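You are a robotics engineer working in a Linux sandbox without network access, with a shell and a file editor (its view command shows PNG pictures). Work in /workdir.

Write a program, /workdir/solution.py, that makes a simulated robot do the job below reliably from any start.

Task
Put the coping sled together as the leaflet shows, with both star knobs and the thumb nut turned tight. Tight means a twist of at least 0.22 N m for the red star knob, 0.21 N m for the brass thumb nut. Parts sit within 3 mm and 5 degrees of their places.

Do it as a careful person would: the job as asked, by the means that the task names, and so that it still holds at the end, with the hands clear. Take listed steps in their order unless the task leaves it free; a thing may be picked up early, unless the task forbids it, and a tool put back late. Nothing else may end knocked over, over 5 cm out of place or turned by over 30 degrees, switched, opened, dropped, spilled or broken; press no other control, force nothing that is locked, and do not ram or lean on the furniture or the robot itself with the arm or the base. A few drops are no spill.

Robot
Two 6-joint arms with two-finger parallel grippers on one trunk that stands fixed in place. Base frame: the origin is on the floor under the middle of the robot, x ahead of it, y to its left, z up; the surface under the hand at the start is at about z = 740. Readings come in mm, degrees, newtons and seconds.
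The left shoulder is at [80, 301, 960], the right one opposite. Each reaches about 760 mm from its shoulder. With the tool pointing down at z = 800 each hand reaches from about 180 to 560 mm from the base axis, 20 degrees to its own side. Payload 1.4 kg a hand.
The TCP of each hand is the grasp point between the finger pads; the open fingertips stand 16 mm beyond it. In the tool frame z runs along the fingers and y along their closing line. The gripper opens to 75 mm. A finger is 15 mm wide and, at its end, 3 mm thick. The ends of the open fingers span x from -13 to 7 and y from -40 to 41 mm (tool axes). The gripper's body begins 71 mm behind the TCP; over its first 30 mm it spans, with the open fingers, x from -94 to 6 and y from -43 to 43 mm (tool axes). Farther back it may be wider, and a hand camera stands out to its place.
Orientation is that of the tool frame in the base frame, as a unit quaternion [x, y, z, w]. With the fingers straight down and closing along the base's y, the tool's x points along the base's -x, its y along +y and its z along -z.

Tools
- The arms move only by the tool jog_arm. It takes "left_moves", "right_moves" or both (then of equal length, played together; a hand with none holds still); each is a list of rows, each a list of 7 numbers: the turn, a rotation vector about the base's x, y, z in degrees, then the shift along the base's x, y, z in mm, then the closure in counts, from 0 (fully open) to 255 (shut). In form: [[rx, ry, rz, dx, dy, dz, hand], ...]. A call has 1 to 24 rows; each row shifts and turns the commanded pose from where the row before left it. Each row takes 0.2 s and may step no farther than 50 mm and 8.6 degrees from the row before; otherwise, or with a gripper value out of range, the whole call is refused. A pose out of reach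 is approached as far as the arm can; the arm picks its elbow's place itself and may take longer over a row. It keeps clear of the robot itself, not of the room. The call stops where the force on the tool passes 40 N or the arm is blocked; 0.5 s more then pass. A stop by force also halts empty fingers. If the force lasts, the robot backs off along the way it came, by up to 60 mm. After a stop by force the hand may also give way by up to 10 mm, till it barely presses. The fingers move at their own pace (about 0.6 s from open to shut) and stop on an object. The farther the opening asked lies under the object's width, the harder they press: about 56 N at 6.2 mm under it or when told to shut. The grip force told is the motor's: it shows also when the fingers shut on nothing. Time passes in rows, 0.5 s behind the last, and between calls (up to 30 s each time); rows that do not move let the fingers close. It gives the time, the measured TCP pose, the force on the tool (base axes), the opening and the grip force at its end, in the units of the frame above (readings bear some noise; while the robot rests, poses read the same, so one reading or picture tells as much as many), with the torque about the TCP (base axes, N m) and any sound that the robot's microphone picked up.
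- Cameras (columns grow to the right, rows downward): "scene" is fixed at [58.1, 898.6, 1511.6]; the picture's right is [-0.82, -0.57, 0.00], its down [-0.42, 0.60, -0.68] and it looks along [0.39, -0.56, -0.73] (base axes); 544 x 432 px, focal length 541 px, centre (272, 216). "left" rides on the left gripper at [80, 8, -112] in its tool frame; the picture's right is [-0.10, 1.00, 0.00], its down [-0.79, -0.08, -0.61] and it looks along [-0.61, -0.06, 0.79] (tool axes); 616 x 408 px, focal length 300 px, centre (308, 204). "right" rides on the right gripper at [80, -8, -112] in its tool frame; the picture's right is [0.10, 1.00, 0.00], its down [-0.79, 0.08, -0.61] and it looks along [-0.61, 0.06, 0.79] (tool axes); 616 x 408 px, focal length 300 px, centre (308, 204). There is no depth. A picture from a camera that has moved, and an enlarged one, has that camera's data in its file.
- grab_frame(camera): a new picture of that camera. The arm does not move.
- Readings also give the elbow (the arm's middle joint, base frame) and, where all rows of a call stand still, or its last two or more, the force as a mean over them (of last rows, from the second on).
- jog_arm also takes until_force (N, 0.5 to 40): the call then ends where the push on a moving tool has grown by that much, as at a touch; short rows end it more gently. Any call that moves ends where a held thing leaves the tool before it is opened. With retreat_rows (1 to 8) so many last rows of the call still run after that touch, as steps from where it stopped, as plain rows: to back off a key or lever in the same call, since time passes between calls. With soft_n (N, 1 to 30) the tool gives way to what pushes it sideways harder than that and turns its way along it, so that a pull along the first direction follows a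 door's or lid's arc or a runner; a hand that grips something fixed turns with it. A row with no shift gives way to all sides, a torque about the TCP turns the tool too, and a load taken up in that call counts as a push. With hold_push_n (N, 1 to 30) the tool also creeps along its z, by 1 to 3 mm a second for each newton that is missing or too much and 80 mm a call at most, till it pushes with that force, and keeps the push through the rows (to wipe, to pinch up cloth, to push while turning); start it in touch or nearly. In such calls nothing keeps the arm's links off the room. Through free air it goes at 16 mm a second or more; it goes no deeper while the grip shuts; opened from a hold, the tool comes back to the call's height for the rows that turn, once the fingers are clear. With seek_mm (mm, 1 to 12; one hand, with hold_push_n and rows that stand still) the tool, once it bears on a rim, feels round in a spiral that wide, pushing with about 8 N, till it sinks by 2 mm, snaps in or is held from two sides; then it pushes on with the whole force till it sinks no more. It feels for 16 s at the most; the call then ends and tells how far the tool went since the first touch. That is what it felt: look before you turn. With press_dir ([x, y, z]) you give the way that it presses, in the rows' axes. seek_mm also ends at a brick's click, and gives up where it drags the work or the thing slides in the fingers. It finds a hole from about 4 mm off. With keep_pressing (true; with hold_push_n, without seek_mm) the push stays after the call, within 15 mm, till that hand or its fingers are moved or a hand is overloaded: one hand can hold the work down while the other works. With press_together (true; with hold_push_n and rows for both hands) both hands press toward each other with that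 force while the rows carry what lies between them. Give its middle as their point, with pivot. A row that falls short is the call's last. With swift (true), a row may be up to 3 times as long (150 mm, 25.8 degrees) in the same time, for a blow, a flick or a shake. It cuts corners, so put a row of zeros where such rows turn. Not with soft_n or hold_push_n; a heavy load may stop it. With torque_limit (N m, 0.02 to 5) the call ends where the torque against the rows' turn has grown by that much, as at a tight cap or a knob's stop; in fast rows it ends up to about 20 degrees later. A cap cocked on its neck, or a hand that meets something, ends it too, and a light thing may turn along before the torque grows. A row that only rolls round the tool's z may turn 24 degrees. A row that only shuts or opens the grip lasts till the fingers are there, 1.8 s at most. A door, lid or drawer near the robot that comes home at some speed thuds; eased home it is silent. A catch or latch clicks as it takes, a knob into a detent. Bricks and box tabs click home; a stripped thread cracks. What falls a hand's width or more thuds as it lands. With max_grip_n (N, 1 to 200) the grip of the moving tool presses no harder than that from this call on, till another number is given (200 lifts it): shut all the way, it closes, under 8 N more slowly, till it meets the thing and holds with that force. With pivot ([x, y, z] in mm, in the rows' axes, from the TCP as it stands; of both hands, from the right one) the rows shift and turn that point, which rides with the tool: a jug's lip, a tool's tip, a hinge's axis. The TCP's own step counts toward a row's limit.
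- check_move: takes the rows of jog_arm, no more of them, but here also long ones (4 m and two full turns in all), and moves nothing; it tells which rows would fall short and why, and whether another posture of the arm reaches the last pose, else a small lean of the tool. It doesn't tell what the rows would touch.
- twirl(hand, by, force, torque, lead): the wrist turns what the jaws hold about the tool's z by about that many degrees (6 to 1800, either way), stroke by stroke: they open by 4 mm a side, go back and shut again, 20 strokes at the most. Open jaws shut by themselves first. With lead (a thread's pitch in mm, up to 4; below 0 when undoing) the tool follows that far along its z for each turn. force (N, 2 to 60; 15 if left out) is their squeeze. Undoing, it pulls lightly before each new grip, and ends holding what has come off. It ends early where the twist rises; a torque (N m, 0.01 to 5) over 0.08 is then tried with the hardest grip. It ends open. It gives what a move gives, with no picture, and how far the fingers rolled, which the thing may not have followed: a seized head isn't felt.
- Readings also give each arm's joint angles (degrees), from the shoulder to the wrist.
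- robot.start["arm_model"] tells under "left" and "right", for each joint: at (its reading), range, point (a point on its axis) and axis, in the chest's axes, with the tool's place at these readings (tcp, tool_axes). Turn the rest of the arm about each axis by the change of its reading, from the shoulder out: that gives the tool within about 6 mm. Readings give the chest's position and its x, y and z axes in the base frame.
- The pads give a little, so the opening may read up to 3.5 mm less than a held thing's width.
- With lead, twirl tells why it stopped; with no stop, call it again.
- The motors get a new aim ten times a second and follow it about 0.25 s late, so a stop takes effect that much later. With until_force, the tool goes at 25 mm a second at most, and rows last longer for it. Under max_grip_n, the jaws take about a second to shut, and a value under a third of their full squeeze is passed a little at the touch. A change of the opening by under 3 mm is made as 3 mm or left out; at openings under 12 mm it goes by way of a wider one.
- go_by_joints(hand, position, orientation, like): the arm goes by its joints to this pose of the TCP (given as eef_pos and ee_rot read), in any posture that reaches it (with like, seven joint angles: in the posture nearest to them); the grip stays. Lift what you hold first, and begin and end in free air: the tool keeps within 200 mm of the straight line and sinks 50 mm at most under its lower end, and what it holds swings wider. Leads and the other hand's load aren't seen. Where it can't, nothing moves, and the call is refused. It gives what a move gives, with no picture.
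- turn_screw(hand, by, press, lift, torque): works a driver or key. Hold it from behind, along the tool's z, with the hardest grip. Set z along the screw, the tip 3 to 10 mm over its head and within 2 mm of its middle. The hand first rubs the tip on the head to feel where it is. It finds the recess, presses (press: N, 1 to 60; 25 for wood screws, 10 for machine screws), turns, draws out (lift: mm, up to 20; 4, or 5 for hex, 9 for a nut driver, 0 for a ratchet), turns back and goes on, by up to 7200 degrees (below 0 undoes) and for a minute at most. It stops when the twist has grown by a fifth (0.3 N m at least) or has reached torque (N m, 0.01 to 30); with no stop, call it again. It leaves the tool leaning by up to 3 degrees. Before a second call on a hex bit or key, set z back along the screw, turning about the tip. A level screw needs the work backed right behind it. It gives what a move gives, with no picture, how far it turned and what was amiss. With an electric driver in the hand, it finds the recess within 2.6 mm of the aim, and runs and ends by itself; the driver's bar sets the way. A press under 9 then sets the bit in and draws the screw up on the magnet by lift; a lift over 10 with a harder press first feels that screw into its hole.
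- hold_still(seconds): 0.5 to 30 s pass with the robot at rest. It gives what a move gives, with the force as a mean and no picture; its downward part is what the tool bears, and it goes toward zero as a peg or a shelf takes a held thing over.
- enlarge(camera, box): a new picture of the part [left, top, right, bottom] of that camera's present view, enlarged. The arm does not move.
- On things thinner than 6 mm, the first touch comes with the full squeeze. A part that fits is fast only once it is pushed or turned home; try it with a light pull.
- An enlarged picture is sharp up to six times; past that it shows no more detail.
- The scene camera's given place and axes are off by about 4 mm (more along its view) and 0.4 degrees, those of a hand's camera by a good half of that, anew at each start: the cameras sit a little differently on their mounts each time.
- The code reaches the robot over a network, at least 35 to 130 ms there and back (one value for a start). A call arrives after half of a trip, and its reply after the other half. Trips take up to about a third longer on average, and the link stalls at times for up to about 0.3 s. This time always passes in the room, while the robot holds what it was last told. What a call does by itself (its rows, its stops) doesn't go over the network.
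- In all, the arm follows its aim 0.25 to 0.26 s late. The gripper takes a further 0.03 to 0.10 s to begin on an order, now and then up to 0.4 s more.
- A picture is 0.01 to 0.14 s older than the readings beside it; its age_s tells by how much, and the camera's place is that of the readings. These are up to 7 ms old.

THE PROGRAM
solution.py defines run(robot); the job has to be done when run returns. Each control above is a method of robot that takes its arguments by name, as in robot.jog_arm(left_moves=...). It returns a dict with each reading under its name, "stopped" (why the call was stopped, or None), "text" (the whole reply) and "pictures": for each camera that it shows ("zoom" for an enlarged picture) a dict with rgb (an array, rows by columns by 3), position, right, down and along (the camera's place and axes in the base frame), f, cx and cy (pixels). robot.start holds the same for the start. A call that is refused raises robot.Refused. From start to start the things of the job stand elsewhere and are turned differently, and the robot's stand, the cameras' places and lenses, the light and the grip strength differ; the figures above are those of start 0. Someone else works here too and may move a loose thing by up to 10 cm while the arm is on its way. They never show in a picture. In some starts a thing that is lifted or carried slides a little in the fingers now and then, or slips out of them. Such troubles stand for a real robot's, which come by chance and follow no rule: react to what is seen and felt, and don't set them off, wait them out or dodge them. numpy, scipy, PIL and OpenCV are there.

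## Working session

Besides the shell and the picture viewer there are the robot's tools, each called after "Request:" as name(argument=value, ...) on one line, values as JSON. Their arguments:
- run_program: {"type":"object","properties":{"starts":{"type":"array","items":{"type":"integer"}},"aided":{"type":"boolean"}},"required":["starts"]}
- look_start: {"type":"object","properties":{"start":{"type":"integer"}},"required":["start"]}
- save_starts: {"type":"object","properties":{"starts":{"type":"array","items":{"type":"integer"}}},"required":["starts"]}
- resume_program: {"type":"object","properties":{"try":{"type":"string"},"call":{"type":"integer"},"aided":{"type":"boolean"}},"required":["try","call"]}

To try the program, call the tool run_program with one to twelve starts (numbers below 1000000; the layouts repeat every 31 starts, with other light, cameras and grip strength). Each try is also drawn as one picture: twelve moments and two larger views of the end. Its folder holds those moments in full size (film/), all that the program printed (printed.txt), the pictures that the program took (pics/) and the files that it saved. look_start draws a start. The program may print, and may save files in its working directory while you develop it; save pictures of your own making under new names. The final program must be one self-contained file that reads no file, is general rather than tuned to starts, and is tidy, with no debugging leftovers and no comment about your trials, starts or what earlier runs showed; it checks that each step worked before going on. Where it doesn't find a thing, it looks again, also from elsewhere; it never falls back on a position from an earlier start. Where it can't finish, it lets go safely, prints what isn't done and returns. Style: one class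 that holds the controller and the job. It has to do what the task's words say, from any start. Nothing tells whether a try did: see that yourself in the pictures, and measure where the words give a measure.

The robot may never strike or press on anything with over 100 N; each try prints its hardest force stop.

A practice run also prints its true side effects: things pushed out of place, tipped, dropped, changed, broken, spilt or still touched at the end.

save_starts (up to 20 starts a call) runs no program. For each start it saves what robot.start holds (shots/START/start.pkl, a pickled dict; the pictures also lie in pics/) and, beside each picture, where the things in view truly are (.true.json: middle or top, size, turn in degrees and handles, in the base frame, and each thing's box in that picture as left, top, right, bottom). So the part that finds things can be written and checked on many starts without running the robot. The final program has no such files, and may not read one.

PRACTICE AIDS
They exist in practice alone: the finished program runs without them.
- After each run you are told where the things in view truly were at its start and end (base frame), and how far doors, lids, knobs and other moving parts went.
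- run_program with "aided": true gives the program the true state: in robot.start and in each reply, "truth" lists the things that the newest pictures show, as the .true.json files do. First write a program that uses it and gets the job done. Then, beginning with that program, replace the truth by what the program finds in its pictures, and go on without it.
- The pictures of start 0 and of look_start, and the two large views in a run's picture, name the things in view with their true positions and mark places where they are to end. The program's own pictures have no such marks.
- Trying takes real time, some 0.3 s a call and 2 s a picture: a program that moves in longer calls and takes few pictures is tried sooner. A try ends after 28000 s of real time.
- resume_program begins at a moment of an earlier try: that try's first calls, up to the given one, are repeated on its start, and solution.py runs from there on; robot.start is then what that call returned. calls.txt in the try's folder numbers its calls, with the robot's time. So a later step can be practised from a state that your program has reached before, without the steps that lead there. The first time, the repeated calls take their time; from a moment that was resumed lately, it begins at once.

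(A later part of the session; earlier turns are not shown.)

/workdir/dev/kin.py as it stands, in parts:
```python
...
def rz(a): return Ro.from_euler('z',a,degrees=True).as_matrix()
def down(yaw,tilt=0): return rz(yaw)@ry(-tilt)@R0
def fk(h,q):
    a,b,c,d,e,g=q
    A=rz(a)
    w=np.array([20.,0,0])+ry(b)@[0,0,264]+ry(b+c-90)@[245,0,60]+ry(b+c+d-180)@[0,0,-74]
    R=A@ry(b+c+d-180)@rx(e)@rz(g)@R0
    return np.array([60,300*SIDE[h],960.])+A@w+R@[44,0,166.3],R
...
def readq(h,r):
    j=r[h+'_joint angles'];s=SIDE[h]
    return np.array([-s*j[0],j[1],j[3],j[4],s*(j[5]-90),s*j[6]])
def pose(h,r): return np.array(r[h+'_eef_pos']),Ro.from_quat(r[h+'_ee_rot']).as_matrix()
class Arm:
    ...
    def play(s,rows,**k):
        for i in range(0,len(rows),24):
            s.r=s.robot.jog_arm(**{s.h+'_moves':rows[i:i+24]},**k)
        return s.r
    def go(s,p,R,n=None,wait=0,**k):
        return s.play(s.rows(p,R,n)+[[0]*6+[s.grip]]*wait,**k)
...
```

Request:
run_program(starts=[3,12], aided=true)

```text
start 3: the program ran to its end; ended at 219 s after 100 calls; force stops 0; side effects: none; picture: runs/006_start3/film.png
truly, at the start (base frame, mm): green sled base middle [453.0, 33.0, 787.0], turned 83.0 degrees; cherry fence block middle [358.0, 224.0, 749.0], turned 110.0 degrees; black spacer middle [388.0, -132.0, 747.0], turned 83.0 degrees; thick steel washer middle [409.0, -190.0, 759.0], turned -96.0 degrees; cherry fence block middle [305.0, 315.0, 749.0], turned 104.0 degrees; black spacer middle [298.0, 159.0, 747.0], turned 102.0 degrees; thick steel washer middle [402.0, -250.0, 759.0], turned -96.0 degrees; blue clamp bar middle [362.0, 458.0, 745.0], turned -165.0 degrees; walnut grip middle [358.0, -370.0, 775.0], turned 169.0 degrees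; orange chip guard middle [622.0, 314.0, 761.0], turned 13.0 degrees; red star knob middle [296.0, -90.0, 752.0], turned -29.0 degrees; red star knob middle [482.0, -185.0, 752.0], turned 24.0 degrees; brass thumb nut middle [323.0, -264.0, 748.0], turned 122.0 degrees; peg board middle [406.0, -220.0, 751.0], turned -96.0 degrees; leaflet middle [657.0, 2.0, 873.0], turned -91.0 degrees
truly, at the end (base frame, mm): green sled base middle [453.0, 33.0, 787.0], turned 83.0 degrees; cherry fence block middle [358.0, 224.0, 749.0], turned 110.0 degrees; black spacer middle [388.0, -132.0, 747.0], turned 83.0 degrees; thick steel washer middle [409.0, -190.0, 759.0], turned -96.0 degrees; cherry fence block middle [305.0, 315.0, 749.0], turned 104.0 degrees; black spacer middle [298.0, 159.0, 747.0], turned 102.0 degrees; thick steel washer middle [402.0, -250.0, 759.0], turned -96.0 degrees; blue clamp bar middle [362.0, 458.0, 745.0], turned -165.0 degrees; walnut grip middle [358.0, -370.0, 775.0], turned 169.0 degrees; orange chip guard middle [622.0, 314.0, 761.0], turned 13.0 degrees; red star knob middle [296.0, -90.0, 752.0], turned -29.0 degrees; red star knob middle [482.0, -185.0, 752.0], turned 24.0 degrees; brass thumb nut middle [323.0, -264.0, 748.0], turned 122.0 degrees; peg board middle [406.0, -220.0, 751.0], turned -96.0 degrees
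<class 'list'>

start 12: the program ran to its end; ended at 215 s after 102 calls; force stops 0; side effects: none; picture: runs/006_start12/film.png
truly, at the start (base frame, mm): green sled base middle [442.0, 99.0, 787.0], turned 99.0 degrees; cherry fence block middle [401.0, 324.0, 749.0], turned 2.0 degrees; black spacer middle [407.0, -78.0, 747.0], turned 172.0 degrees; thick steel washer middle [476.0, -144.0, 759.0], turned -87.0 degrees; cherry fence block middle [594.0, 92.0, 749.0], turned 3.0 degrees; black spacer middle [666.0, -241.0, 747.0], turned -46.0 degrees; thick steel washer middle [480.0, -204.0, 759.0], turned -87.0 degrees; blue clamp bar middle [523.0, 472.0, 745.0], turned 25.0 degrees; walnut grip middle [471.0, -354.0, 775.0], turned 138.0 degrees; orange chip guard middle [623.0, 353.0, 761.0], turned -21.0 degrees; red star knob middle [578.0, -78.0, 752.0], turned -73.0 degrees; red star knob middle [563.0, -155.0, 752.0], turned -20.0 degrees; brass thumb nut middle [565.0, -221.0, 748.0], turned 167.0 degrees; peg board middle [478.0, -174.0, 751.0], turned -87.0 degrees
truly, at the end (base frame, mm): green sled base middle [442.0, 99.0, 787.0], turned 99.0 degrees; cherry fence block middle [401.0, 324.0, 749.0], turned 2.0 degrees; black spacer middle [407.0, -78.0, 747.0], turned 172.0 degrees; thick steel washer middle [476.0, -144.0, 759.0], turned -87.0 degrees; cherry fence block middle [594.0, 92.0, 749.0], turned 3.0 degrees; black spacer middle [666.0, -241.0, 747.0], turned -46.0 degrees; thick steel washer middle [480.0, -204.0, 759.0], turned -87.0 degrees; blue clamp bar middle [523.0, 472.0, 745.0], turned 25.0 degrees; walnut grip middle [471.0, -354.0, 775.0], turned 138.0 degrees; orange chip guard middle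 [623.0, 353.0, 761.0], turned -21.0 degrees; red star knob middle [578.0, -78.0, 752.0], turned -73.0 degrees; red star knob middle [563.0, -155.0, 752.0], turned -20.0 degrees; brass thumb nut middle [565.0, -221.0, 748.0], turned 167.0 degrees; peg board middle [478.0, -174.0, 751.0], turned -87.0 degrees
<class 'list'>
```

```bash
cd /workdir; cat > dev/b1.py <<'E'
import sys;sys.path.insert(0,'/workdir/dev')
from kin import *
import pickle,cv2
from scipy.optimize import least_squares
np.set_printoptions(precision=2,suppress=True,linewidth=200)
def camR(p):
    R=np.array([p['right'],p['down'],p['along']]).T
    u,_,v=np.linalg.svd(R);return u@v
def proj(p,R,t,X):
    Y=X@R.T+t
    return Y[:,:2]/Y[:,2:]*p['f']+[p['cx'],p['cy']]
def samp(img,P):
    P=(P-0.5).astype(np.float32)
    return cv2.remap(img,P[...,0],P[...,1],cv2.INTER_LINEAR,borderMode=cv2.BORDER_REPLICATE)
def contour(c,T=12.,n=40):
    X=[];D=[]
    for ax,sg in ((0,1),(0,-1),(1,1),(1,-1)):
        half=(125,75);o=1-ax
        z=0 if sg*c[ax]>half[ax] else T
        s=np.linspace(-half[o]+3,half[o]-3,int(half[o]/2))
        P=np.zeros((len(s),3));P[:,ax]=sg*half[ax];P[:,o]=s;P[:,2]=z
        d=np.zeros((len(s),3));d[:,o]=1
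        X.append(P);D.append(d)
    return np.vstack(X),np.vstack(D)
def fit(p,R,t,T=12.,dbg=None):
    img=p['rgb'].astype(np.float32)
    g=cv2.GaussianBlur(img,(0,0),1)
    green=((g[...,1]-g[...,0])/(g[...,1]+g[...,0]+10)>0.08).astype(np.float32)
    wood=((g[...,0]>70)&(g[...,0]>g[...,2]*1.1)&(g[...,1]>0.78*g[...,0])).astype(np.float32)
    lum=img.mean(2)
    for L in (40,25,12,6,3,3,2):
        c=-R.T@t
        X,D=contour(c,T)
        u=proj(p,R,t,X);v=proj(p,R,t,X+D*.1)-u;v/=np.linalg.norm(v,axis=1)[:,None];n=np.c_[v[:,1],-v[:,0]]
        cen=proj(p,R,t,X*[.97,.97,1]);n*=np.sign(((u-cen)*n).sum(1))[:,None]
        ok=((X@R.T+t)[:,2]>30)&(u[:,0]>4)&(u[:,0]<612)&(u[:,1]>4)&(u[:,1]<404)
        s=np.arange(-L-4,L+4.1,.5)
        P=u[:,None]+s[None,:,None]*n[:,None]
        l=sum(samp(lum,P+k*v[:,None]) for k in (-1,0,1))/3
        w=samp(wood,P);gr=samp(cv2.dilate(green,np.ones((13,13))),P)
        G=(l[:,9:-7]-l[:,7:-9])*w[:,16:]*(1-w[:,:-16])*gr[:,:-16]
        G0=(l[:,9:-7]-l[:,7:-9])
        k=G.argmax(1).clip(1,G.shape[1]-2);i=np.arange(len(k))
        a,b,cc=G0[i,k-1],G0[i,k],G0[i,k+1]
        off=s[8:-8][k]+.5*np.clip(.5*(a-cc)/np.minimum(a-2*b+cc,-1e-6),-1,1)
        ok&=G[i,k]>8
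        tg=u+off[:,None]*n
        def res(x):
            return ((proj(p,Ro.from_rotvec(x[:3]).as_matrix()@R,Ro.from_rotvec(x[:3]).as_matrix()@t+x[3:],X[ok])-tg[ok])*n[ok]).sum(1)
        o=least_squares(lambda x:np.r_[res(x),x[:3]*L,x[3:]*L/200],np.zeros(6),loss='cauchy',f_scale=max(.2,L/10))
        dR=Ro.from_rotvec(o.x[:3]).as_matrix();e=res(o.x);R=dR@R;t=dR@t+o.x[3:]
    if dbg is not None:
        im=p['rgb'].copy()
        for a,b in zip(proj(p,R,t,X),ok): 
            if abs(a).max()<1e4: cv2.circle(im,(int(a[0]),int(a[1])),1,(255,0,0) if b else (0,0,255),-1)
        dbg.append(im)
    return R,t,np.median(abs(e)),(abs(e)<.6).sum()
if __name__=='__main__':
    out=[]
    for run in ('006_start3','006_start12'):
        T,log=pickle.load(open(f'/workdir/runs/{run}/log.pkl','rb'))
        b=T['green sled base'];RB=rz(b['yaw']);PB=np.array(b['centre'][:2]+[740.])
        dbg=[]
        for e in log:
            p=e['pic'];Rc=camR(p)
            R,t,m,n=fit(p,Rc.T@RB,Rc.T@(PB-p['position']),dbg=dbg)
            Rt=RB@R.T;Pt=PB-Rt@t
            print(e['h'],readq(e['h'],e['r']),'%.2f'%m,n,Pt-p['position'],Ro.from_matrix(Rt@Rc.T).as_rotvec(degrees=True))
            e.update(R=R,t=t,m=m,n=n,run=run,RB=RB,PB=PB);out.append(e)
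        cv2.imwrite('/tmp/m.png',np.vstack([np.hstack(dbg[i*3:i*3+3]) for i in (0,3,8)])[...,::-1])
    pickle.dump(out,open('/tmp/fits.pkl','wb'))
E
python3 dev/b1.py
```

```text
left [-30.3  48.6  53.3  77.5 -11.  -90.9] 0.07 139 [1.39 0.85 0.45] [2.14 0.63 0.58]
left [-30.6  42.2  64.4  75.7  -1.2 -26.2] 0.05 128 [1.33 1.18 1.89] [2.1  0.84 0.63]
left [-31.9  52.2  45.8  80.8  -1.  -48.6] 0.07 139 [1.58 2.44 1.43] [1.81 0.39 0.96]
left [-27.5  38.   77.1  67.1  -1.   59.6] 0.06 157 [-1.72 -1.01 -4.21] [2.23 0.64 0.39]
left [-34.2  47.8  60.3  70.6  -1.  -19.1] 0.05 134 [1.11 1.69 1.23] [2.09 0.28 0.95]
left [-38.3  40.4  63.3  76.5  -1.1  77.1] 0.05 174 [-0.31  0.57 -7.82] [ 2.36 -0.11  0.75]
left [-38.   37.5  72.6  71.9  -0.9 -10.9] 0.06 171 [-2.33  0.51 -0.28] [2.3  0.02 0.55]
left [-46.6  32.2  72.8  72.2   0.7  20.7] 0.06 181 [-1.66  2.79 -4.2 ] [ 2.48 -0.33  0.79]
left [-32.   -6.8 120.4  48.4   7.2  21. ] 0.08 179 [-5.43 -0.15 -3.08] [2.   0.27 0.72]
left [-36.9   7.9 101.3  53.9  -1.2  -7.6] 0.06 191 [-4.83  1.92 -1.43] [ 2.35 -0.14  1.22]
left [-28.1  24.2  84.7  70.3  -0.9  29.4] 0.08 175 [-3.11 -2.16 -0.92] [2.11 0.13 0.5 ]
left [-28.6  24.1  95.9  46.2  -6.8 -25.6] 0.07 172 [-1.92  3.38  0.96] [2.25 0.73 1.16]
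left [-33.1  44.6  56.5  78.   -1.1 -89.7] 0.05 155 [1.4  2.11 0.32] [1.87 0.45 0.91]
left [-35.   34.8  73.   74.3  -1.1  93.2] 0.06 155 [ 0.56  1.64 -6.89] [2.34 0.53 0.66]
left [-36.   31.6  73.3  76.8  -0.9 -50.6] 0.06 144 [ 1.94  2.64 -0.06] [1.82 0.39 0.79]
left [-22.6   9.3 113.4  48.  -12.7 -50.5] 0.06 169 [-2.75  2.55  2.36] [2.04 0.95 0.67]
left [-30.1  50.9  55.2  72.8  -1.2 -44.3] 0.09 157 [1.75 2.94 1.49] [1.73 0.45 0.82]
left [-29.5  38.8  78.3  65.2  -1.   40.1] 0.07 168 [-1.72 -0.5  -2.73] [2.27 0.55 0.37]
left [-30.2  50.   53.   76.1  -1.    1.8] 0.05 137 [0.38 0.74 0.72] [1.99 0.21 0.93]
left [-33.   42.4  59.9  78.2  -0.8 -76.9] 0.06 143 [ 1.95  2.65 -0.7 ] [1.82 0.55 0.88]
left [-30.8  28.7  78.4  74.7  -0.8  88.1] 0.07 139 [-2.51 -0.03 -6.38] [2.12 0.5  0.3 ]
left [-32.1  28.8  79.8  71.2  -0.9  60.4] 0.07 186 [-1.5   0.24 -4.24] [2.35 0.21 0.93]
right [41.2 44.3 63.7 73.1  0.7 68.5] 0.08 142 [-10.05   2.77  -0.61] [ 0.31 -2.57 -1.38]
right [45.6 45.7 63.7 71.3  0.8 71. ] 0.07 120 [-5.9   2.33 -0.68] [ 0.64 -1.55 -1.31]
right [ 42.5  42.4  57.   82.7   0.8 -90.9] 0.05 177 [-5.25  4.94 -9.56] [-0.45 -2.93 -0.81]
right [46.4 45.3 57.5 76.   0.7 11.4] 0.06 157 [-8.41  8.94 -5.7 ] [ 0.01 -2.98 -1.5 ]
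right [ 39.7  46.   53.   80.3   0.6 -75.7] 0.06 177 [-4.03  5.63 -8.26] [-0.35 -2.84 -0.92]
right [40.2 44.9 65.7 71.6  0.6 74.2] 0.06 142 [-9.02  2.45 -0.89] [ 0.22 -2.33 -1.37]
right [37.8 42.7 60.9 78.3  0.5 86.1] 0.04 148 [-9.91  4.39 -0.5 ] [ 0.46 -2.41 -1.02]
right [47.9 52.3 46.1 80.5  0.6 16.4] 0.04 124 [-6.71  5.96 -5.25] [ 0.58 -2.72 -1.14]
right [41.7 53.4 46.9 78.4  0.5 33.9] 0.07 130 [-7.9  6.3 -3.5] [ 0.51 -2.49 -1.  ]
right [ 41.   44.1  53.8  82.1   0.6 -40.1] 0.05 167 [ -5.94   9.01 -10.09] [-0.33 -3.15 -0.85]
right [33.5 31.7 70.6 79.7  0.4 78.9] 0.05 154 [-10.31   4.49   0.7 ] [ 0.2  -2.54 -0.95]
right [45.6 45.1 62.7 73.   0.6 46.3] 0.04 122 [-8.28  2.88 -2.94] [ 0.54 -2.48 -1.16]
right [45.3 45.2 62.3 72.6  0.5 60.4] 0.05 126 [-10.76   3.85  -2.02] [ 0.67 -2.5  -1.05]
right [38.2 35.7 65.6 69.9  1.  10.8] 0.05 164 [-7.06  9.16 -4.35] [-0.24 -2.85 -1.04]
right [39.6 49.9 52.4 76.4  0.5 87.9] 0.06 149 [-8.85  1.99  0.24] [ 0.5  -2.27 -1.46]
right [37.1 22.1 88.5 54.1  4.5 18.1] 0.05 171 [-7.55  8.12 -2.46] [-0.17 -2.63 -1.16]
right [38.1 42.8 64.3 71.6  0.9 86.6] 0.05 152 [-9.22  1.26  0.41] [ 0.59 -2.35 -1.46]
right [ 42.2  25.2  88.4  50.3  -3.3 -11.6] 0.06 167 [-5.03  8.03 -5.04] [ 0.02 -2.65 -1.49]
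right [ 36.2  52.1  51.6  72.7  -4.  -59.3] 0.04 128 [-1.15  6.11 -6.53] [-0.32 -2.58 -1.02]
right [30.  49.  53.5 72.6  0.8 17.2] 0.05 157 [-5.23  8.22 -5.11] [-0.34 -2.75 -1.08]
right [36.8 35.8 71.8 72.4  0.6 67.6] 0.05 168 [-10.27   3.68  -0.83] [ 0.37 -2.88 -1.39]
right [ 32.6  51.4  54.8  73.2   0.6 -28.4] 0.06 144 [-2.81  8.17 -6.79] [-0.6  -2.72 -0.89]
left [-26.8  42.9  64.6  73.    0.2  -4.3] 0.03 133 [8.99 4.54 9.94] [ 4.64  2.29 -4.72]
left [-23.6  40.8  71.4  70.9 -10.9 -91.5] 0.05 142 [14.83 -5.99  1.92] [ 3.6   2.13 -4.77]
left [-32.4  46.6  57.7  74.1  -1.5 -79.5] 0.06 133 [17.76 -2.4   4.56] [ 3.97  2.03 -4.39]
left [-23.2  32.8  79.3  70.2  -1.  -27.7] 0.04 115 [12.47  2.03  9.04] [ 3.85  2.65 -4.98]
left [-24.9  39.7  67.9  70.8  -1.  -49.1] 0.09 149 [14.47  1.23  9.47] [ 4.04  2.05 -4.24]
left [-34.2  41.1  56.1  81.3  -0.9  78.6] 0.04 158 [-3.13  2.95 -5.29] [ 4.92  1.52 -4.37]
left [-19.7  28.8  91.4  62.   -0.7  59.8] 0.06 152 [-2.45 -0.24 -0.55] [ 4.07  3.16 -4.78]
left [-27.3  36.6  79.5  62.2  -0.8 -19.2] 0.04 125 [11.32  4.29  9.54] [ 4.44  1.77 -4.24]
left [-37.2  37.5  65.7  74.9  -0.9  12. ] 0.05 142 [7.06 6.94 6.  ] [ 5.03  0.86 -4.41]
left [-32.5  27.2  83.2  71.7  -0.8  77.2] 0.05 177 [-5.24  1.58 -5.55] [ 4.8   2.1  -4.94]
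left [-30.9  26.7  88.7  66.6  -0.8 -11.7] 0.06 158 [9.26 2.52 8.58] [ 4.65  1.8  -4.8 ]
left [-41.4  18.7  90.6  67.3   0.6  21.8] 0.04 178 [4.84 8.51 2.63] [ 5.53  0.73 -4.33]
left [-32.3  36.5  62.8  80.2  -0.5  61. ] 0.10 166 [-3.08  3.38 -1.96] [ 5.07  1.51 -4.81]
left [-29.2   0.  110.2  55.1  -1.6  -8.8] 0.04 184 [4.96 5.76 6.14] [ 5.77  1.32 -3.88]
left [-29.2  47.6  55.3  75.7  -1.1  59.5] 0.06 134 [-1.18  3.76 -0.73] [ 4.52  2.08 -4.58]
left [-18.8  18.1  94.5  69.6  -0.8  28.9] 0.06 166 [1.21 0.4  5.69] [ 4.24  2.94 -4.73]
left [-20.4  15.7 106.7  44.2  -6.9 -26.4] 0.04 169 [8.22 6.63 6.78] [ 4.99  2.05 -3.58]
left [-26.6  33.4  75.1  69.9  -1.4 -88.9] 0.05 139 [16.75 -4.71  4.64] [ 3.89  2.22 -4.28]
left [-27.9  22.8  90.   69.4  -1.   93.7] 0.05 154 [-4.11 -0.14 -7.46] [ 4.43  2.65 -4.55]
left [-28.1  21.3  88.3  72.   -0.8 -51.4] 0.11 144 [15.55  1.49  7.42] [ 3.95  1.98 -4.46]
left [-24.1  40.5  73.8  66.7  -0.7 -44.2] 0.07 142 [14.07 -0.35 10.42] [ 3.97  2.47 -4.88]
left [-52.3  25.7  83.6  62.9  17.   60.2] 0.04 190 [ 0.92 12.59 -5.43] [ 6.94  0.69 -3.99]
right [ 60.8  25.3  84.4  58.3  -3.1 -16.3] 0.05 173 [10.07 -5.04 -5.64] [-3.94  1.63  0.83]
right [43.9 47.8 51.5 78.9 -1.2 83.1] 0.06 157 [ 5.15 -1.8  -9.41] [-3.02  2.41  0.75]
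right [ 41.2  44.8  62.5  69.3  -2.4 -27.3] 0.05 166 [ 9.89 -3.66 -3.99] [-2.83  3.18  0.9 ]
right [47.9 57.5 39.1 81.8 -1.  67.9] 0.09 141 [ 6.34 -5.27 -8.34] [-3.12  1.95  0.43]
right [51.8 60.  36.8 81.8 -0.8 70.8] 0.10 115 [ 7.37 -4.95 -9.21] [-3.51  2.12  0.47]
right [44.9 43.1 57.8 81.4 -0.8 60.3] 0.07 140 [ 6.8  -1.39 -7.84] [-3.04  2.76  1.02]
right [ 48.7  17.7 110.7  29.8   0.1   3.6] 0.04 169 [ 9.45 -6.1  -4.64] [-3.73  2.24  0.65]
right [47.9 52.  48.3 77.9  0.6 73. ] 0.08 139 [ 5.8  -1.94 -9.02] [-3.    2.41  0.77]
right [ 51.3  33.4  83.9  42.1 -15.1 -32.2] 0.05 178 [12.91 -9.11 -6.64] [-3.8   2.63  0.76]
right [51.2 57.9 38.2 82.  -1.2 59.6] 0.08 118 [ 6.28 -5.59 -8.33] [-3.24  1.61  0.44]
right [45.3 46.6 47.9 77.2  0.5  9.5] 0.04 172 [ 8.06 -2.28 -5.04] [-3.38  2.56  1.03]
right [44.9 30.1 77.6 57.3  3.8 14.5] 0.06 184 [ 7.   -1.48 -3.84] [-3.53  2.56  0.81]
right [ 43.9  45.1  50.9  82.4   1.  -84.3] 0.06 136 [  8.8   -7.53 -10.1 ] [-2.28  2.23  0.92]
right [45.  52.9 44.4 81.3  0.8 85.6] 0.07 138 [  5.45  -5.74 -10.37] [-3.    2.75  0.42]
right [ 49.4  35.   74.2  55.4  -3.6 -13.1] 0.04 169 [10.82 -5.87 -6.12] [-3.45  2.43  0.78]
right [37.3 56.7 34.6 80.6  0.5 15.2] 0.04 160 [ 9.25 -3.   -4.65] [-2.66  3.06  0.86]
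right [ 41.9  44.4  62.4  66.6  -5.6 -35. ] 0.10 176 [11.56 -6.85 -5.44] [-2.84  3.1   0.6 ]
right [41.2 26.5 98.7 32.1  2.4  6.9] 0.05 164 [ 8.38 -3.48 -3.64] [-3.33  2.9   0.89]
right [ 59.1  27.2  80.4  57.5 -19.5 -53.8] 0.08 188 [ 13.3  -10.16  -7.85] [-3.92  1.94  0.69]
right [27.3 34.1 76.2 66.4 26.4 85.4] 0.05 164 [ 0.45  0.05 -5.8 ] [-1.91  2.71  0.71]
right [ 55.   34.1  79.2  54.1 -14.6 -43.8] 0.07 176 [13.31 -9.11 -7.4 ] [-3.83  2.44  0.69]
right [51.9 62.4 33.  81.5 -1.1 44.2] 0.11 111 [ 8.81 -3.44 -6.54] [-3.36  2.2   0.8 ]
```

View /tmp/m.png

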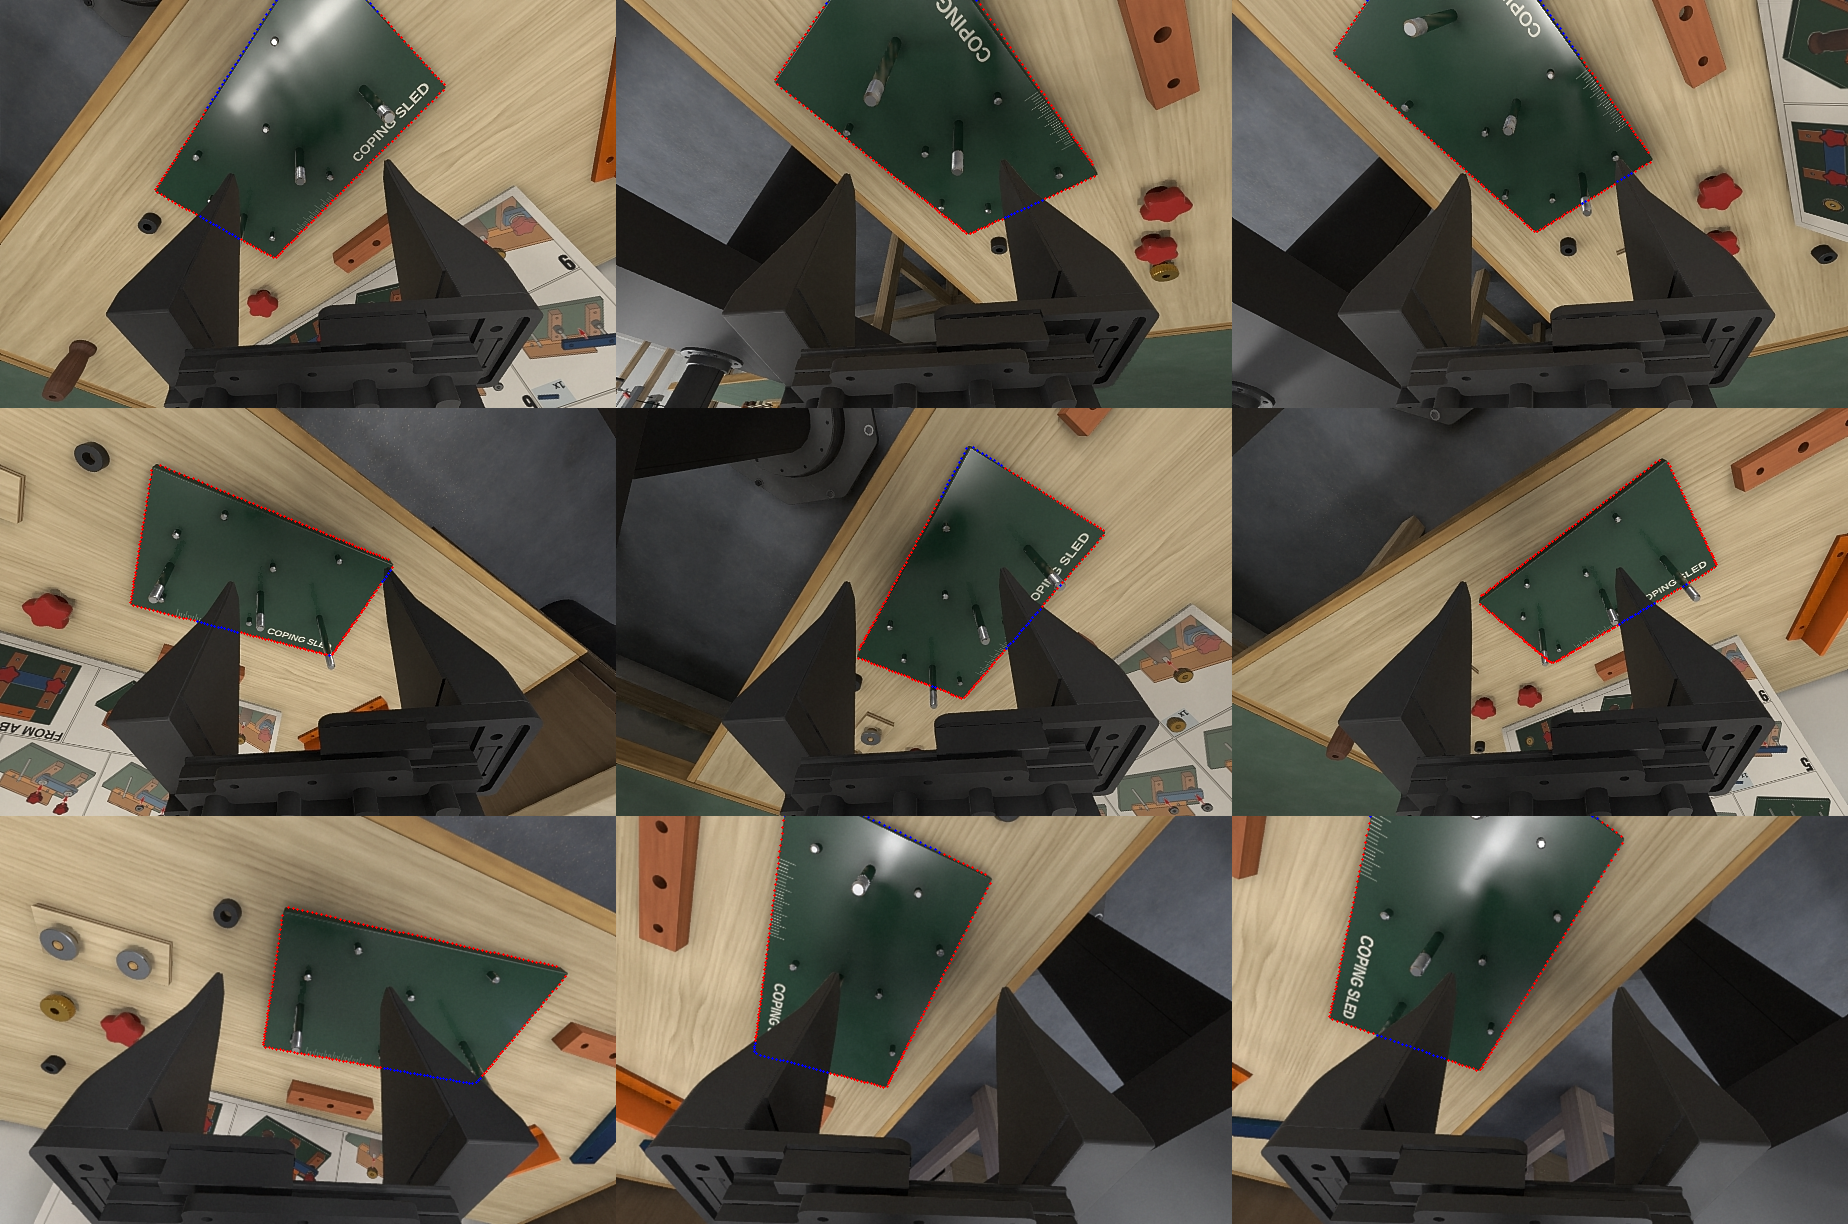

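```bash
cd /workdir; cat > dev/b2.py <<'E'
from b1 import *
out=pickle.load(open('/tmp/fits.pkl','rb'))
# nominal mount
MT={}
for h in SIDE:
    a=[];b=[]
    for e in out:
        if e['h']==h:
            p,R=pose(h,e['r']);a.append(R.T@(e['pic']['position']-p));b.append(R.T@camR(e['pic']))
    Rm=Ro.from_matrix(b).mean().as_matrix()
    print(h,np.mean(a,0),np.std(a,0),Rm.round(4).tolist(),Ro.from_matrix(Rm).as_euler('xyz',degrees=True),Ro.from_matrix(Rm).as_quat().round(5).tolist())
    MT[h]=(np.mean(a,0),Rm)
for e in out:
    t,Rm=MT[e['h']];R=camR(e['pic'])@Rm.T;p=e['pic']['position']-R@t
    e['q']=ik(e['h'],p,R)
def grav(q):
    a,b,c,d,e,g=np.radians(q)
    x1=264*np.sin(b);x2=L2*np.sin(b+c-np.pi/2+np.radians(BEND));x3=-200*np.sin(b+c+d-np.pi)
    return np.array([0,(x1+x2*.7+x3*.4)/400,(x2*.7+x3*.4)/200,x3/200,np.sin(e),0])
for mode in ('off','off+grav','off+grav+play'):
  for run in ('006_start3','006_start12'):
    E=[e for e in out if e['run']==run]
    def res(x,pri=True):
        r=[];RB=rz(x[2])@E[0]['RB'];PB=E[0]['PB']+[x[0],x[1],x[3]]
        for e in E:
            k=4+(e['h']=='right')*24;y=x[k:k+24]
            q=e['q']+y[:6]
            if 'grav' in mode: q=q+y[12:18]*grav(e['q'])
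            if 'play' in mode: q=q+y[18:24]*np.sign(e['cq']-e['q'])
            p,R=fk(e['h'],q);t,Rm=MT[e['h']]
            C=p+R@(t+y[6:9]);Rc=R@Ro.from_rotvec(y[9:12],degrees=True).as_matrix()@Rm
            X=np.array([0,0,12.])
            r.append(np.r_[Rc@(e['R']@X+e['t'])+C-(PB+X),2*Ro.from_matrix(Rc@e['R']@RB.T).as_rotvec(degrees=True)])
        r=np.array(r)
        if not pri: return r
        s=np.r_[[3]*6,[1.5]*3,[.2]*3,[1]*6,[.5]*6]
        return np.r_[r.ravel(),x[:4]/[.3,.3,.3,.2]*.4,x[4:]/np.tile(s,2)*.4]
    o=least_squares(res,np.zeros(52))
    print(mode,run,'rms',res(o.x,False).std(0)/[1,1,1,2,2,2],o.x[:4])
    for k in (4,28): print('  ',o.x[k:k+6],o.x[k+6:k+12],o.x[k+12:k+18],o.x[k+18:k+24])
# pins
pts={'sA':(-90,-15,72),'sB':(0,-15,72),'sC':(85,-15,94),'pA1':(-90,-52,24),'pA2':(-90,24,24),'pB1':(0,-52,24),'pB2':(0,24,24),'g1':(-60,58,24),'g2':(60,58,24)}
e=out[50]
ims=[]
for e in (out[44+5],out[44+9],out[44+18],out[44+21]):
  for z in (24,):
    g=np.mgrid[-85:85:.25,-135:135:.25];X=np.c_[g[1].ravel(),-g[0].ravel(),np.full(g[0].size,z)]
    im=samp(e['pic']['rgb'],proj(e['pic'],e['R'],e['t'],X).reshape(*g[0].shape,2));ims.append(im)
im=np.mean(ims,0).astype(np.uint8)
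for x in range(-120,121,20): cv2.putText(im,str(x),(int((x+135)*4),12),0,.4,(255,0,0));cv2.line(im,(int((x+135)*4),0),(int((x+135)*4),30),(255,0,0))
for y in range(-80,81,20): cv2.putText(im,str(y),(0,int((85-y)*4)),0,.4,(255,0,0));cv2.line(im,(0,int((85-y)*4)),(30,int((85-y)*4)),(255,0,0))
cv2.imwrite('/tmp/m.png',im[...,::-1])
E
cd dev; python3 b2.py
```

```text
left [  79.42    7.84 -112.42] [0.22 0.2  0.15] [[-0.097, -0.7867, -0.6096], [0.9953, -0.0768, -0.0593], [-0.0002, -0.6125, 0.7905]] [-37.77   0.01  95.57] [-0.21755, -0.23966, 0.70076, 0.63574]
right [  79.12   -7.76 -112.06] [0.4  0.46 0.17] [[0.0978, -0.7871, -0.609], [0.9952, 0.0775, 0.0596], [0.0003, -0.6119, 0.7909]] [-37.73  -0.02  84.39] [-0.23945, -0.21724, 0.63554, 0.70112]
off 006_start3 rms [1.06 1.36 0.9  0.28 0.28 0.24] [-0.88  2.16  0.23  0.01]
   [ 0.24  0.09  1.58 -0.35  1.29  0.56] [ 0.29  1.27 -4.38 -0.15  0.05 -0.05] [ 0. -0. -0. -0. -0. -0.] [ 0.  0. -0. -0. -0.  0.]
   [ 1.13 -0.97  2.01 -2.6  -1.46 -1.95] [-0.68  1.76  1.55  0.43 -0.53 -0.06] [0. 0. 0. 0. 0. 0.] [0. 0. 0. 0. 0. 0.]
off 006_start12 rms [1.37 1.81 1.45 0.4  0.43 0.21] [-8.55  0.73 -0.31  0.  ]
   [-0.71  0.82 -0.11  2.77  2.62 -4.15] [ 1.01 -0.82 -4.19 -0.48  0.26  0.05] [-0.  0. -0. -0.  0.  0.] [ 0. -0.  0.  0.  0.  0.]
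   [-0.64  0.29  0.7   2.44  0.22  1.1 ] [-4.92  2.53  6.27  0.2   0.62 -0.09] [0. 0. 0. 0. 0. 0.] [0. 0. 0. 0. 0. 0.]
off+grav 006_start3 rms [1.05 1.36 0.78 0.27 0.27 0.23] [-0.8   0.97  0.12 -0.05]
   [0.11 1.03 1.46 0.09 1.28 0.58] [ 0.84  1.41 -3.63 -0.13 -0.08 -0.05] [-0.   -0.68 -0.69  0.39 -0.54 -0.  ] [-0.  0. -0.  0.  0. -0.]
   [ 1.04 -2.48  4.04 -3.1  -1.49 -1.96] [-1.11  1.43  1.43  0.38 -0.42 -0.04] [ 0.    1.15 -1.33  0.41  1.02  0.  ] [0. 0. 0. 0. 0. 0.]
off+grav 006_start12 rms [1.25 1.79 0.94 0.29 0.37 0.19] [-4.01  0.48 -0.41 -0.21]
   [-0.44  5.22 -3.97  3.83  2.66 -4.45] [ 2.96 -0.63 -4.51 -0.44 -0.13  0.05] [-0.   -3.35  1.59 -0.06  1.33 -0.  ] [-0. -0.  0.  0.  0. -0.]
   [-0.86  3.12 -3.75  2.7  -0.02  1.2 ] [-4.04  1.84  1.79 -0.06  0.53 -0.07] [-0.   -1.43  3.11 -0.51  2.12  0.  ] [0. 0. 0. 0. 0. 0.]
off+grav+play 006_start3 rms [0.61 0.98 0.55 0.22 0.24 0.13] [-0.38  1.03  0.15  0.02]
   [ 0.05  0.54 -0.94  0.25  1.29  0.71] [ 0.32  1.31 -3.27 -0.08 -0.08 -0.05] [ 0.   -0.05  1.82 -0.06 -1.42  0.  ] [-0.18 -0.09  0.06 -0.02  0.03 -0.19]
   [ 1.02 -3.07  3.34 -2.67 -1.65 -1.92] [-1.84  1.12  3.3   0.3  -0.45 -0.03] [-0.    1.78 -0.99  0.72  0.64  0.  ] [-0.15 -0.05 -0.03 -0.09 -0.14 -0.1 ]
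off+grav+play 006_start12 rms [0.58 1.15 0.67 0.23 0.33 0.13] [-3.19  0.44 -0.27 -0.06]
   [-0.56  4.12 -7.05  4.59  2.85 -4.18] [ 3.01 -0.35 -2.26 -0.33 -0.18  0.04] [ 0.   -1.59  3.98 -0.3   1.05 -0.  ] [-0.24 -0.22  0.01 -0.13 -0.11  0.  ]
   [-0.96  3.27 -3.97  2.99 -0.07  1.36] [-4.05  1.81  1.53 -0.13  0.3  -0.07] [-0.   -1.18  2.74 -0.16  1.42  0.  ] [-0.19 -0.07 -0.04 -0.12 -0.14 -0.11]
```

View /tmp/m.png

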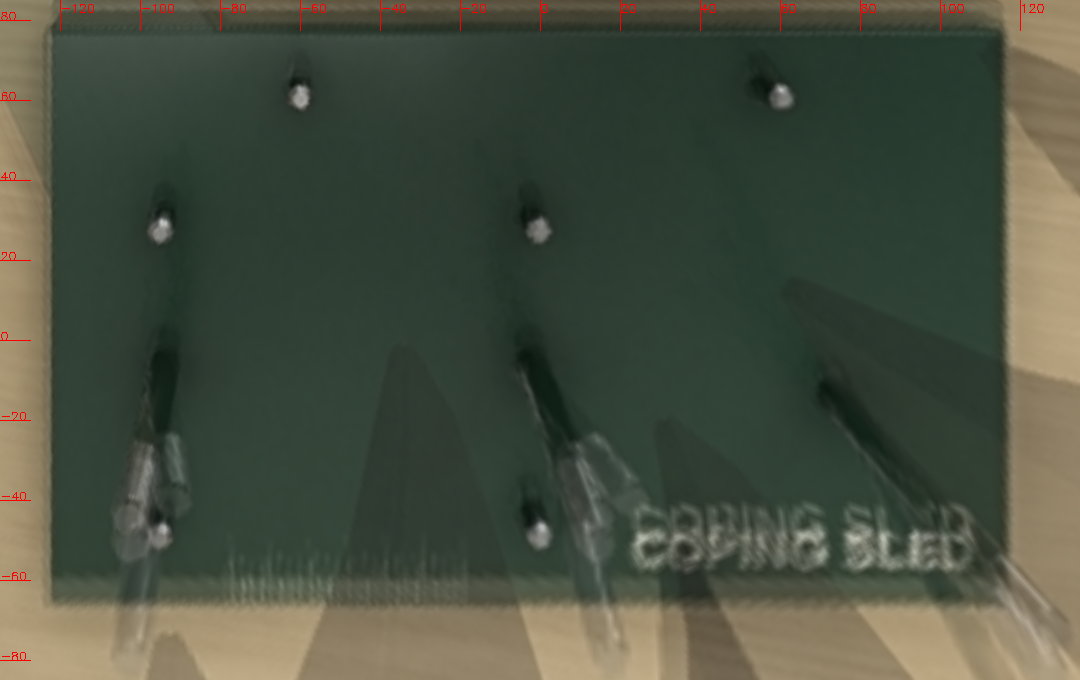

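```bash
cd /workdir; cat > dev/b3.py <<'E'
from b1 import *
out=pickle.load(open('/tmp/fits.pkl','rb'))
pts={'sA':(-95,-10,72),'sB':(0,-10,72),'sC':(80,-20,94),'pA1':(-95,-48,24),'pA2':(-95,28,24),'pB1':(0,-48,24),'pB2':(0,28,24),'g1':(-60,61,24),'g2':(60,61,24)}
rows=[]
for k in ('sA','sB','sC','pA2','g2'):
    row=[]
    for e in out[::3]:
        u=proj(e['pic'],e['R'],e['t'],np.array([pts[k]],float))[0]
        if not(25<u[0]<590 and 25<u[1]<(380 if 245<u[0]<375 else 150)) or u[1]>260: continue
        g=np.mgrid[-80:80,-80:80]/4.
        im=samp(e['pic']['rgb'],np.dstack([g[1]+u[0],g[0]+u[1]]))
        r=3 if k[0]=='s' else 1.8
        a=np.linspace(0,6.28,12);P=np.array(pts[k])+np.c_[r*np.cos(a),r*np.sin(a),0*a]
        for v in proj(e['pic'],e['R'],e['t'],P): 
            w=((v-u)*4+80).astype(int);im[w[1],w[0]]=(255,0,0)
        row.append(im)
    row=(row+[np.zeros((160,160,3),np.uint8)]*12)[:11]
    rows.append(np.hstack(row))
cv2.imwrite('/tmp/m.png',np.vstack(rows)[...,::-1])
E
cd dev; python3 b3.py
```

```text
(no output)
```

View /tmp/m.png

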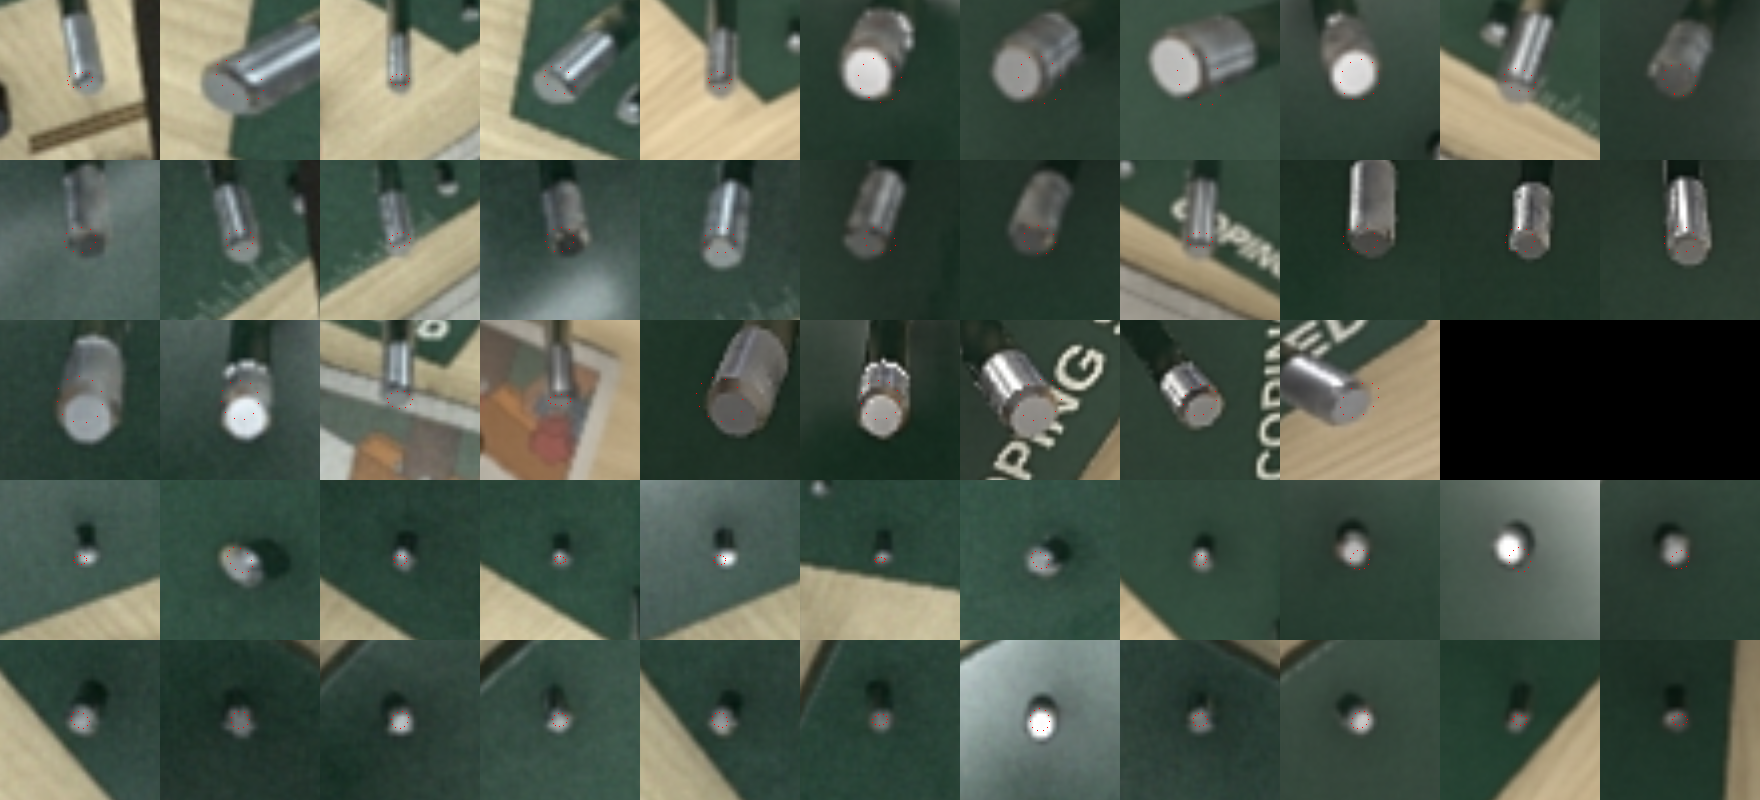

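```bash
cd /workdir; cat > solution.py <<'E'
import sys;sys.path.insert(0,'/workdir/dev')
from kin import *
import pickle
np.set_printoptions(precision=2,suppress=True,linewidth=200)
D=np.array([.4,1.45,1.2,1.1,1.0,1.0])
def run(robot):
    A=Arm(robot,'left');log=[]
    rng=np.random.default_rng(0)
    A.go([420,208,880],down(0),wait=2)
    def meas():
        q=readq('left',A.r);p,R=pose('left',A.r)
        # least squares fusion
        from scipy.optimize import least_squares
        def res(x):
            a,b=fk('left',x)
            return np.r_[(a-p)/.1,Ro.from_matrix(b@R.T).as_rotvec(degrees=True)/.05,(x-q)/.035]
        return least_squares(res,q).x
    for mode in ('hold2','pulse','pulse2'):
      for i in range(36):
        q=meas();d=rng.choice([-1,1],6)*rng.uniform(0,.8,6)*[.6,.7,.8,1,1,1]
        if mode=='hold2': seq=[q+d+D*np.sign(d)]*3+[q+d]
        if mode=='pulse': seq=[q+2*d+D*np.sign(d),q+d]
        if mode=='pulse2': seq=[q+1.3*d+D*np.sign(d)]*2+[q+d]
        rows=[]
        for x in seq: rows+=A.rows(*fk('left',x),1)
        A.play(rows)
        log.append((mode,d,meas()-q))
    pickle.dump(log,open('log.pkl','wb'))
E
cat > /tmp/a.py <<'E'
import pickle,sys,numpy as np,cv2
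log=pickle.load(open(sys.argv[1],'rb'))
modes=list(dict.fromkeys(l[0] for l in log))
M=np.full((300*len(modes),1800,3),255,np.uint8)
for i,m in enumerate(modes):
    for j in range(6):
        o=np.array([j*300+150,i*300+150]);cv2.line(M,tuple(o+[-140,140]),tuple(o+[140,-140]),(200,200,200));cv2.line(M,tuple(o+[-140,0]),tuple(o+[140,0]),(200,200,200));cv2.line(M,tuple(o+[0,140]),tuple(o+[0,-140]),(200,200,200))
        for l in log:
            if l[0]==m: cv2.circle(M,tuple((o+np.array([l[1][j],-l[2][j]])*150).astype(int)),2,(0,0,255),-1)
cv2.imwrite('/tmp/m.png',M)
E
```

```text
(no output)
```

Request:
run_program(starts=[12], aided=true)

```text
start 12: the program ran to its end; ended at 132 s after 109 calls; force stops 0; side effects: none; picture: runs/007_start12/film.png
truly, at the start (base frame, mm): green sled base middle [442.0, 99.0, 787.0], turned 99.0 degrees; cherry fence block middle [401.0, 324.0, 749.0], turned 2.0 degrees; black spacer middle [407.0, -78.0, 747.0], turned 172.0 degrees; thick steel washer middle [476.0, -144.0, 759.0], turned -87.0 degrees; cherry fence block middle [594.0, 92.0, 749.0], turned 3.0 degrees; black spacer middle [666.0, -241.0, 747.0], turned -46.0 degrees; thick steel washer middle [480.0, -204.0, 759.0], turned -87.0 degrees; blue clamp bar middle [523.0, 472.0, 745.0], turned 25.0 degrees; walnut grip middle [471.0, -354.0, 775.0], turned 138.0 degrees; orange chip guard middle [623.0, 353.0, 761.0], turned -21.0 degrees; red star knob middle [578.0, -78.0, 752.0], turned -73.0 degrees; red star knob middle [563.0, -155.0, 752.0], turned -20.0 degrees; brass thumb nut middle [565.0, -221.0, 748.0], turned 167.0 degrees; peg board middle [478.0, -174.0, 751.0], turned -87.0 degrees
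truly, at the end (base frame, mm): green sled base middle [442.0, 99.0, 787.0], turned 99.0 degrees; cherry fence block middle [401.0, 324.0, 749.0], turned 2.0 degrees; black spacer middle [407.0, -78.0, 747.0], turned 172.0 degrees; thick steel washer middle [476.0, -144.0, 759.0], turned -87.0 degrees; cherry fence block middle [594.0, 92.0, 749.0], turned 3.0 degrees; black spacer middle [666.0, -241.0, 747.0], turned -46.0 degrees; thick steel washer middle [480.0, -204.0, 759.0], turned -87.0 degrees; blue clamp bar middle [523.0, 472.0, 745.0], turned 25.0 degrees; walnut grip middle [471.0, -354.0, 775.0], turned 138.0 degrees; orange chip guard middle [623.0, 353.0, 761.0], turned -21.0 degrees; red star knob middle [578.0, -78.0, 752.0], turned -73.0 degrees; red star knob middle [563.0, -155.0, 752.0], turned -20.0 degrees; brass thumb nut middle [565.0, -221.0, 748.0], turned 167.0 degrees; peg board middle [478.0, -174.0, 751.0], turned -87.0 degrees
```

```bash
cd /workdir; python3 /tmp/a.py runs/007*/log.pkl
```

```text
(no output)
```

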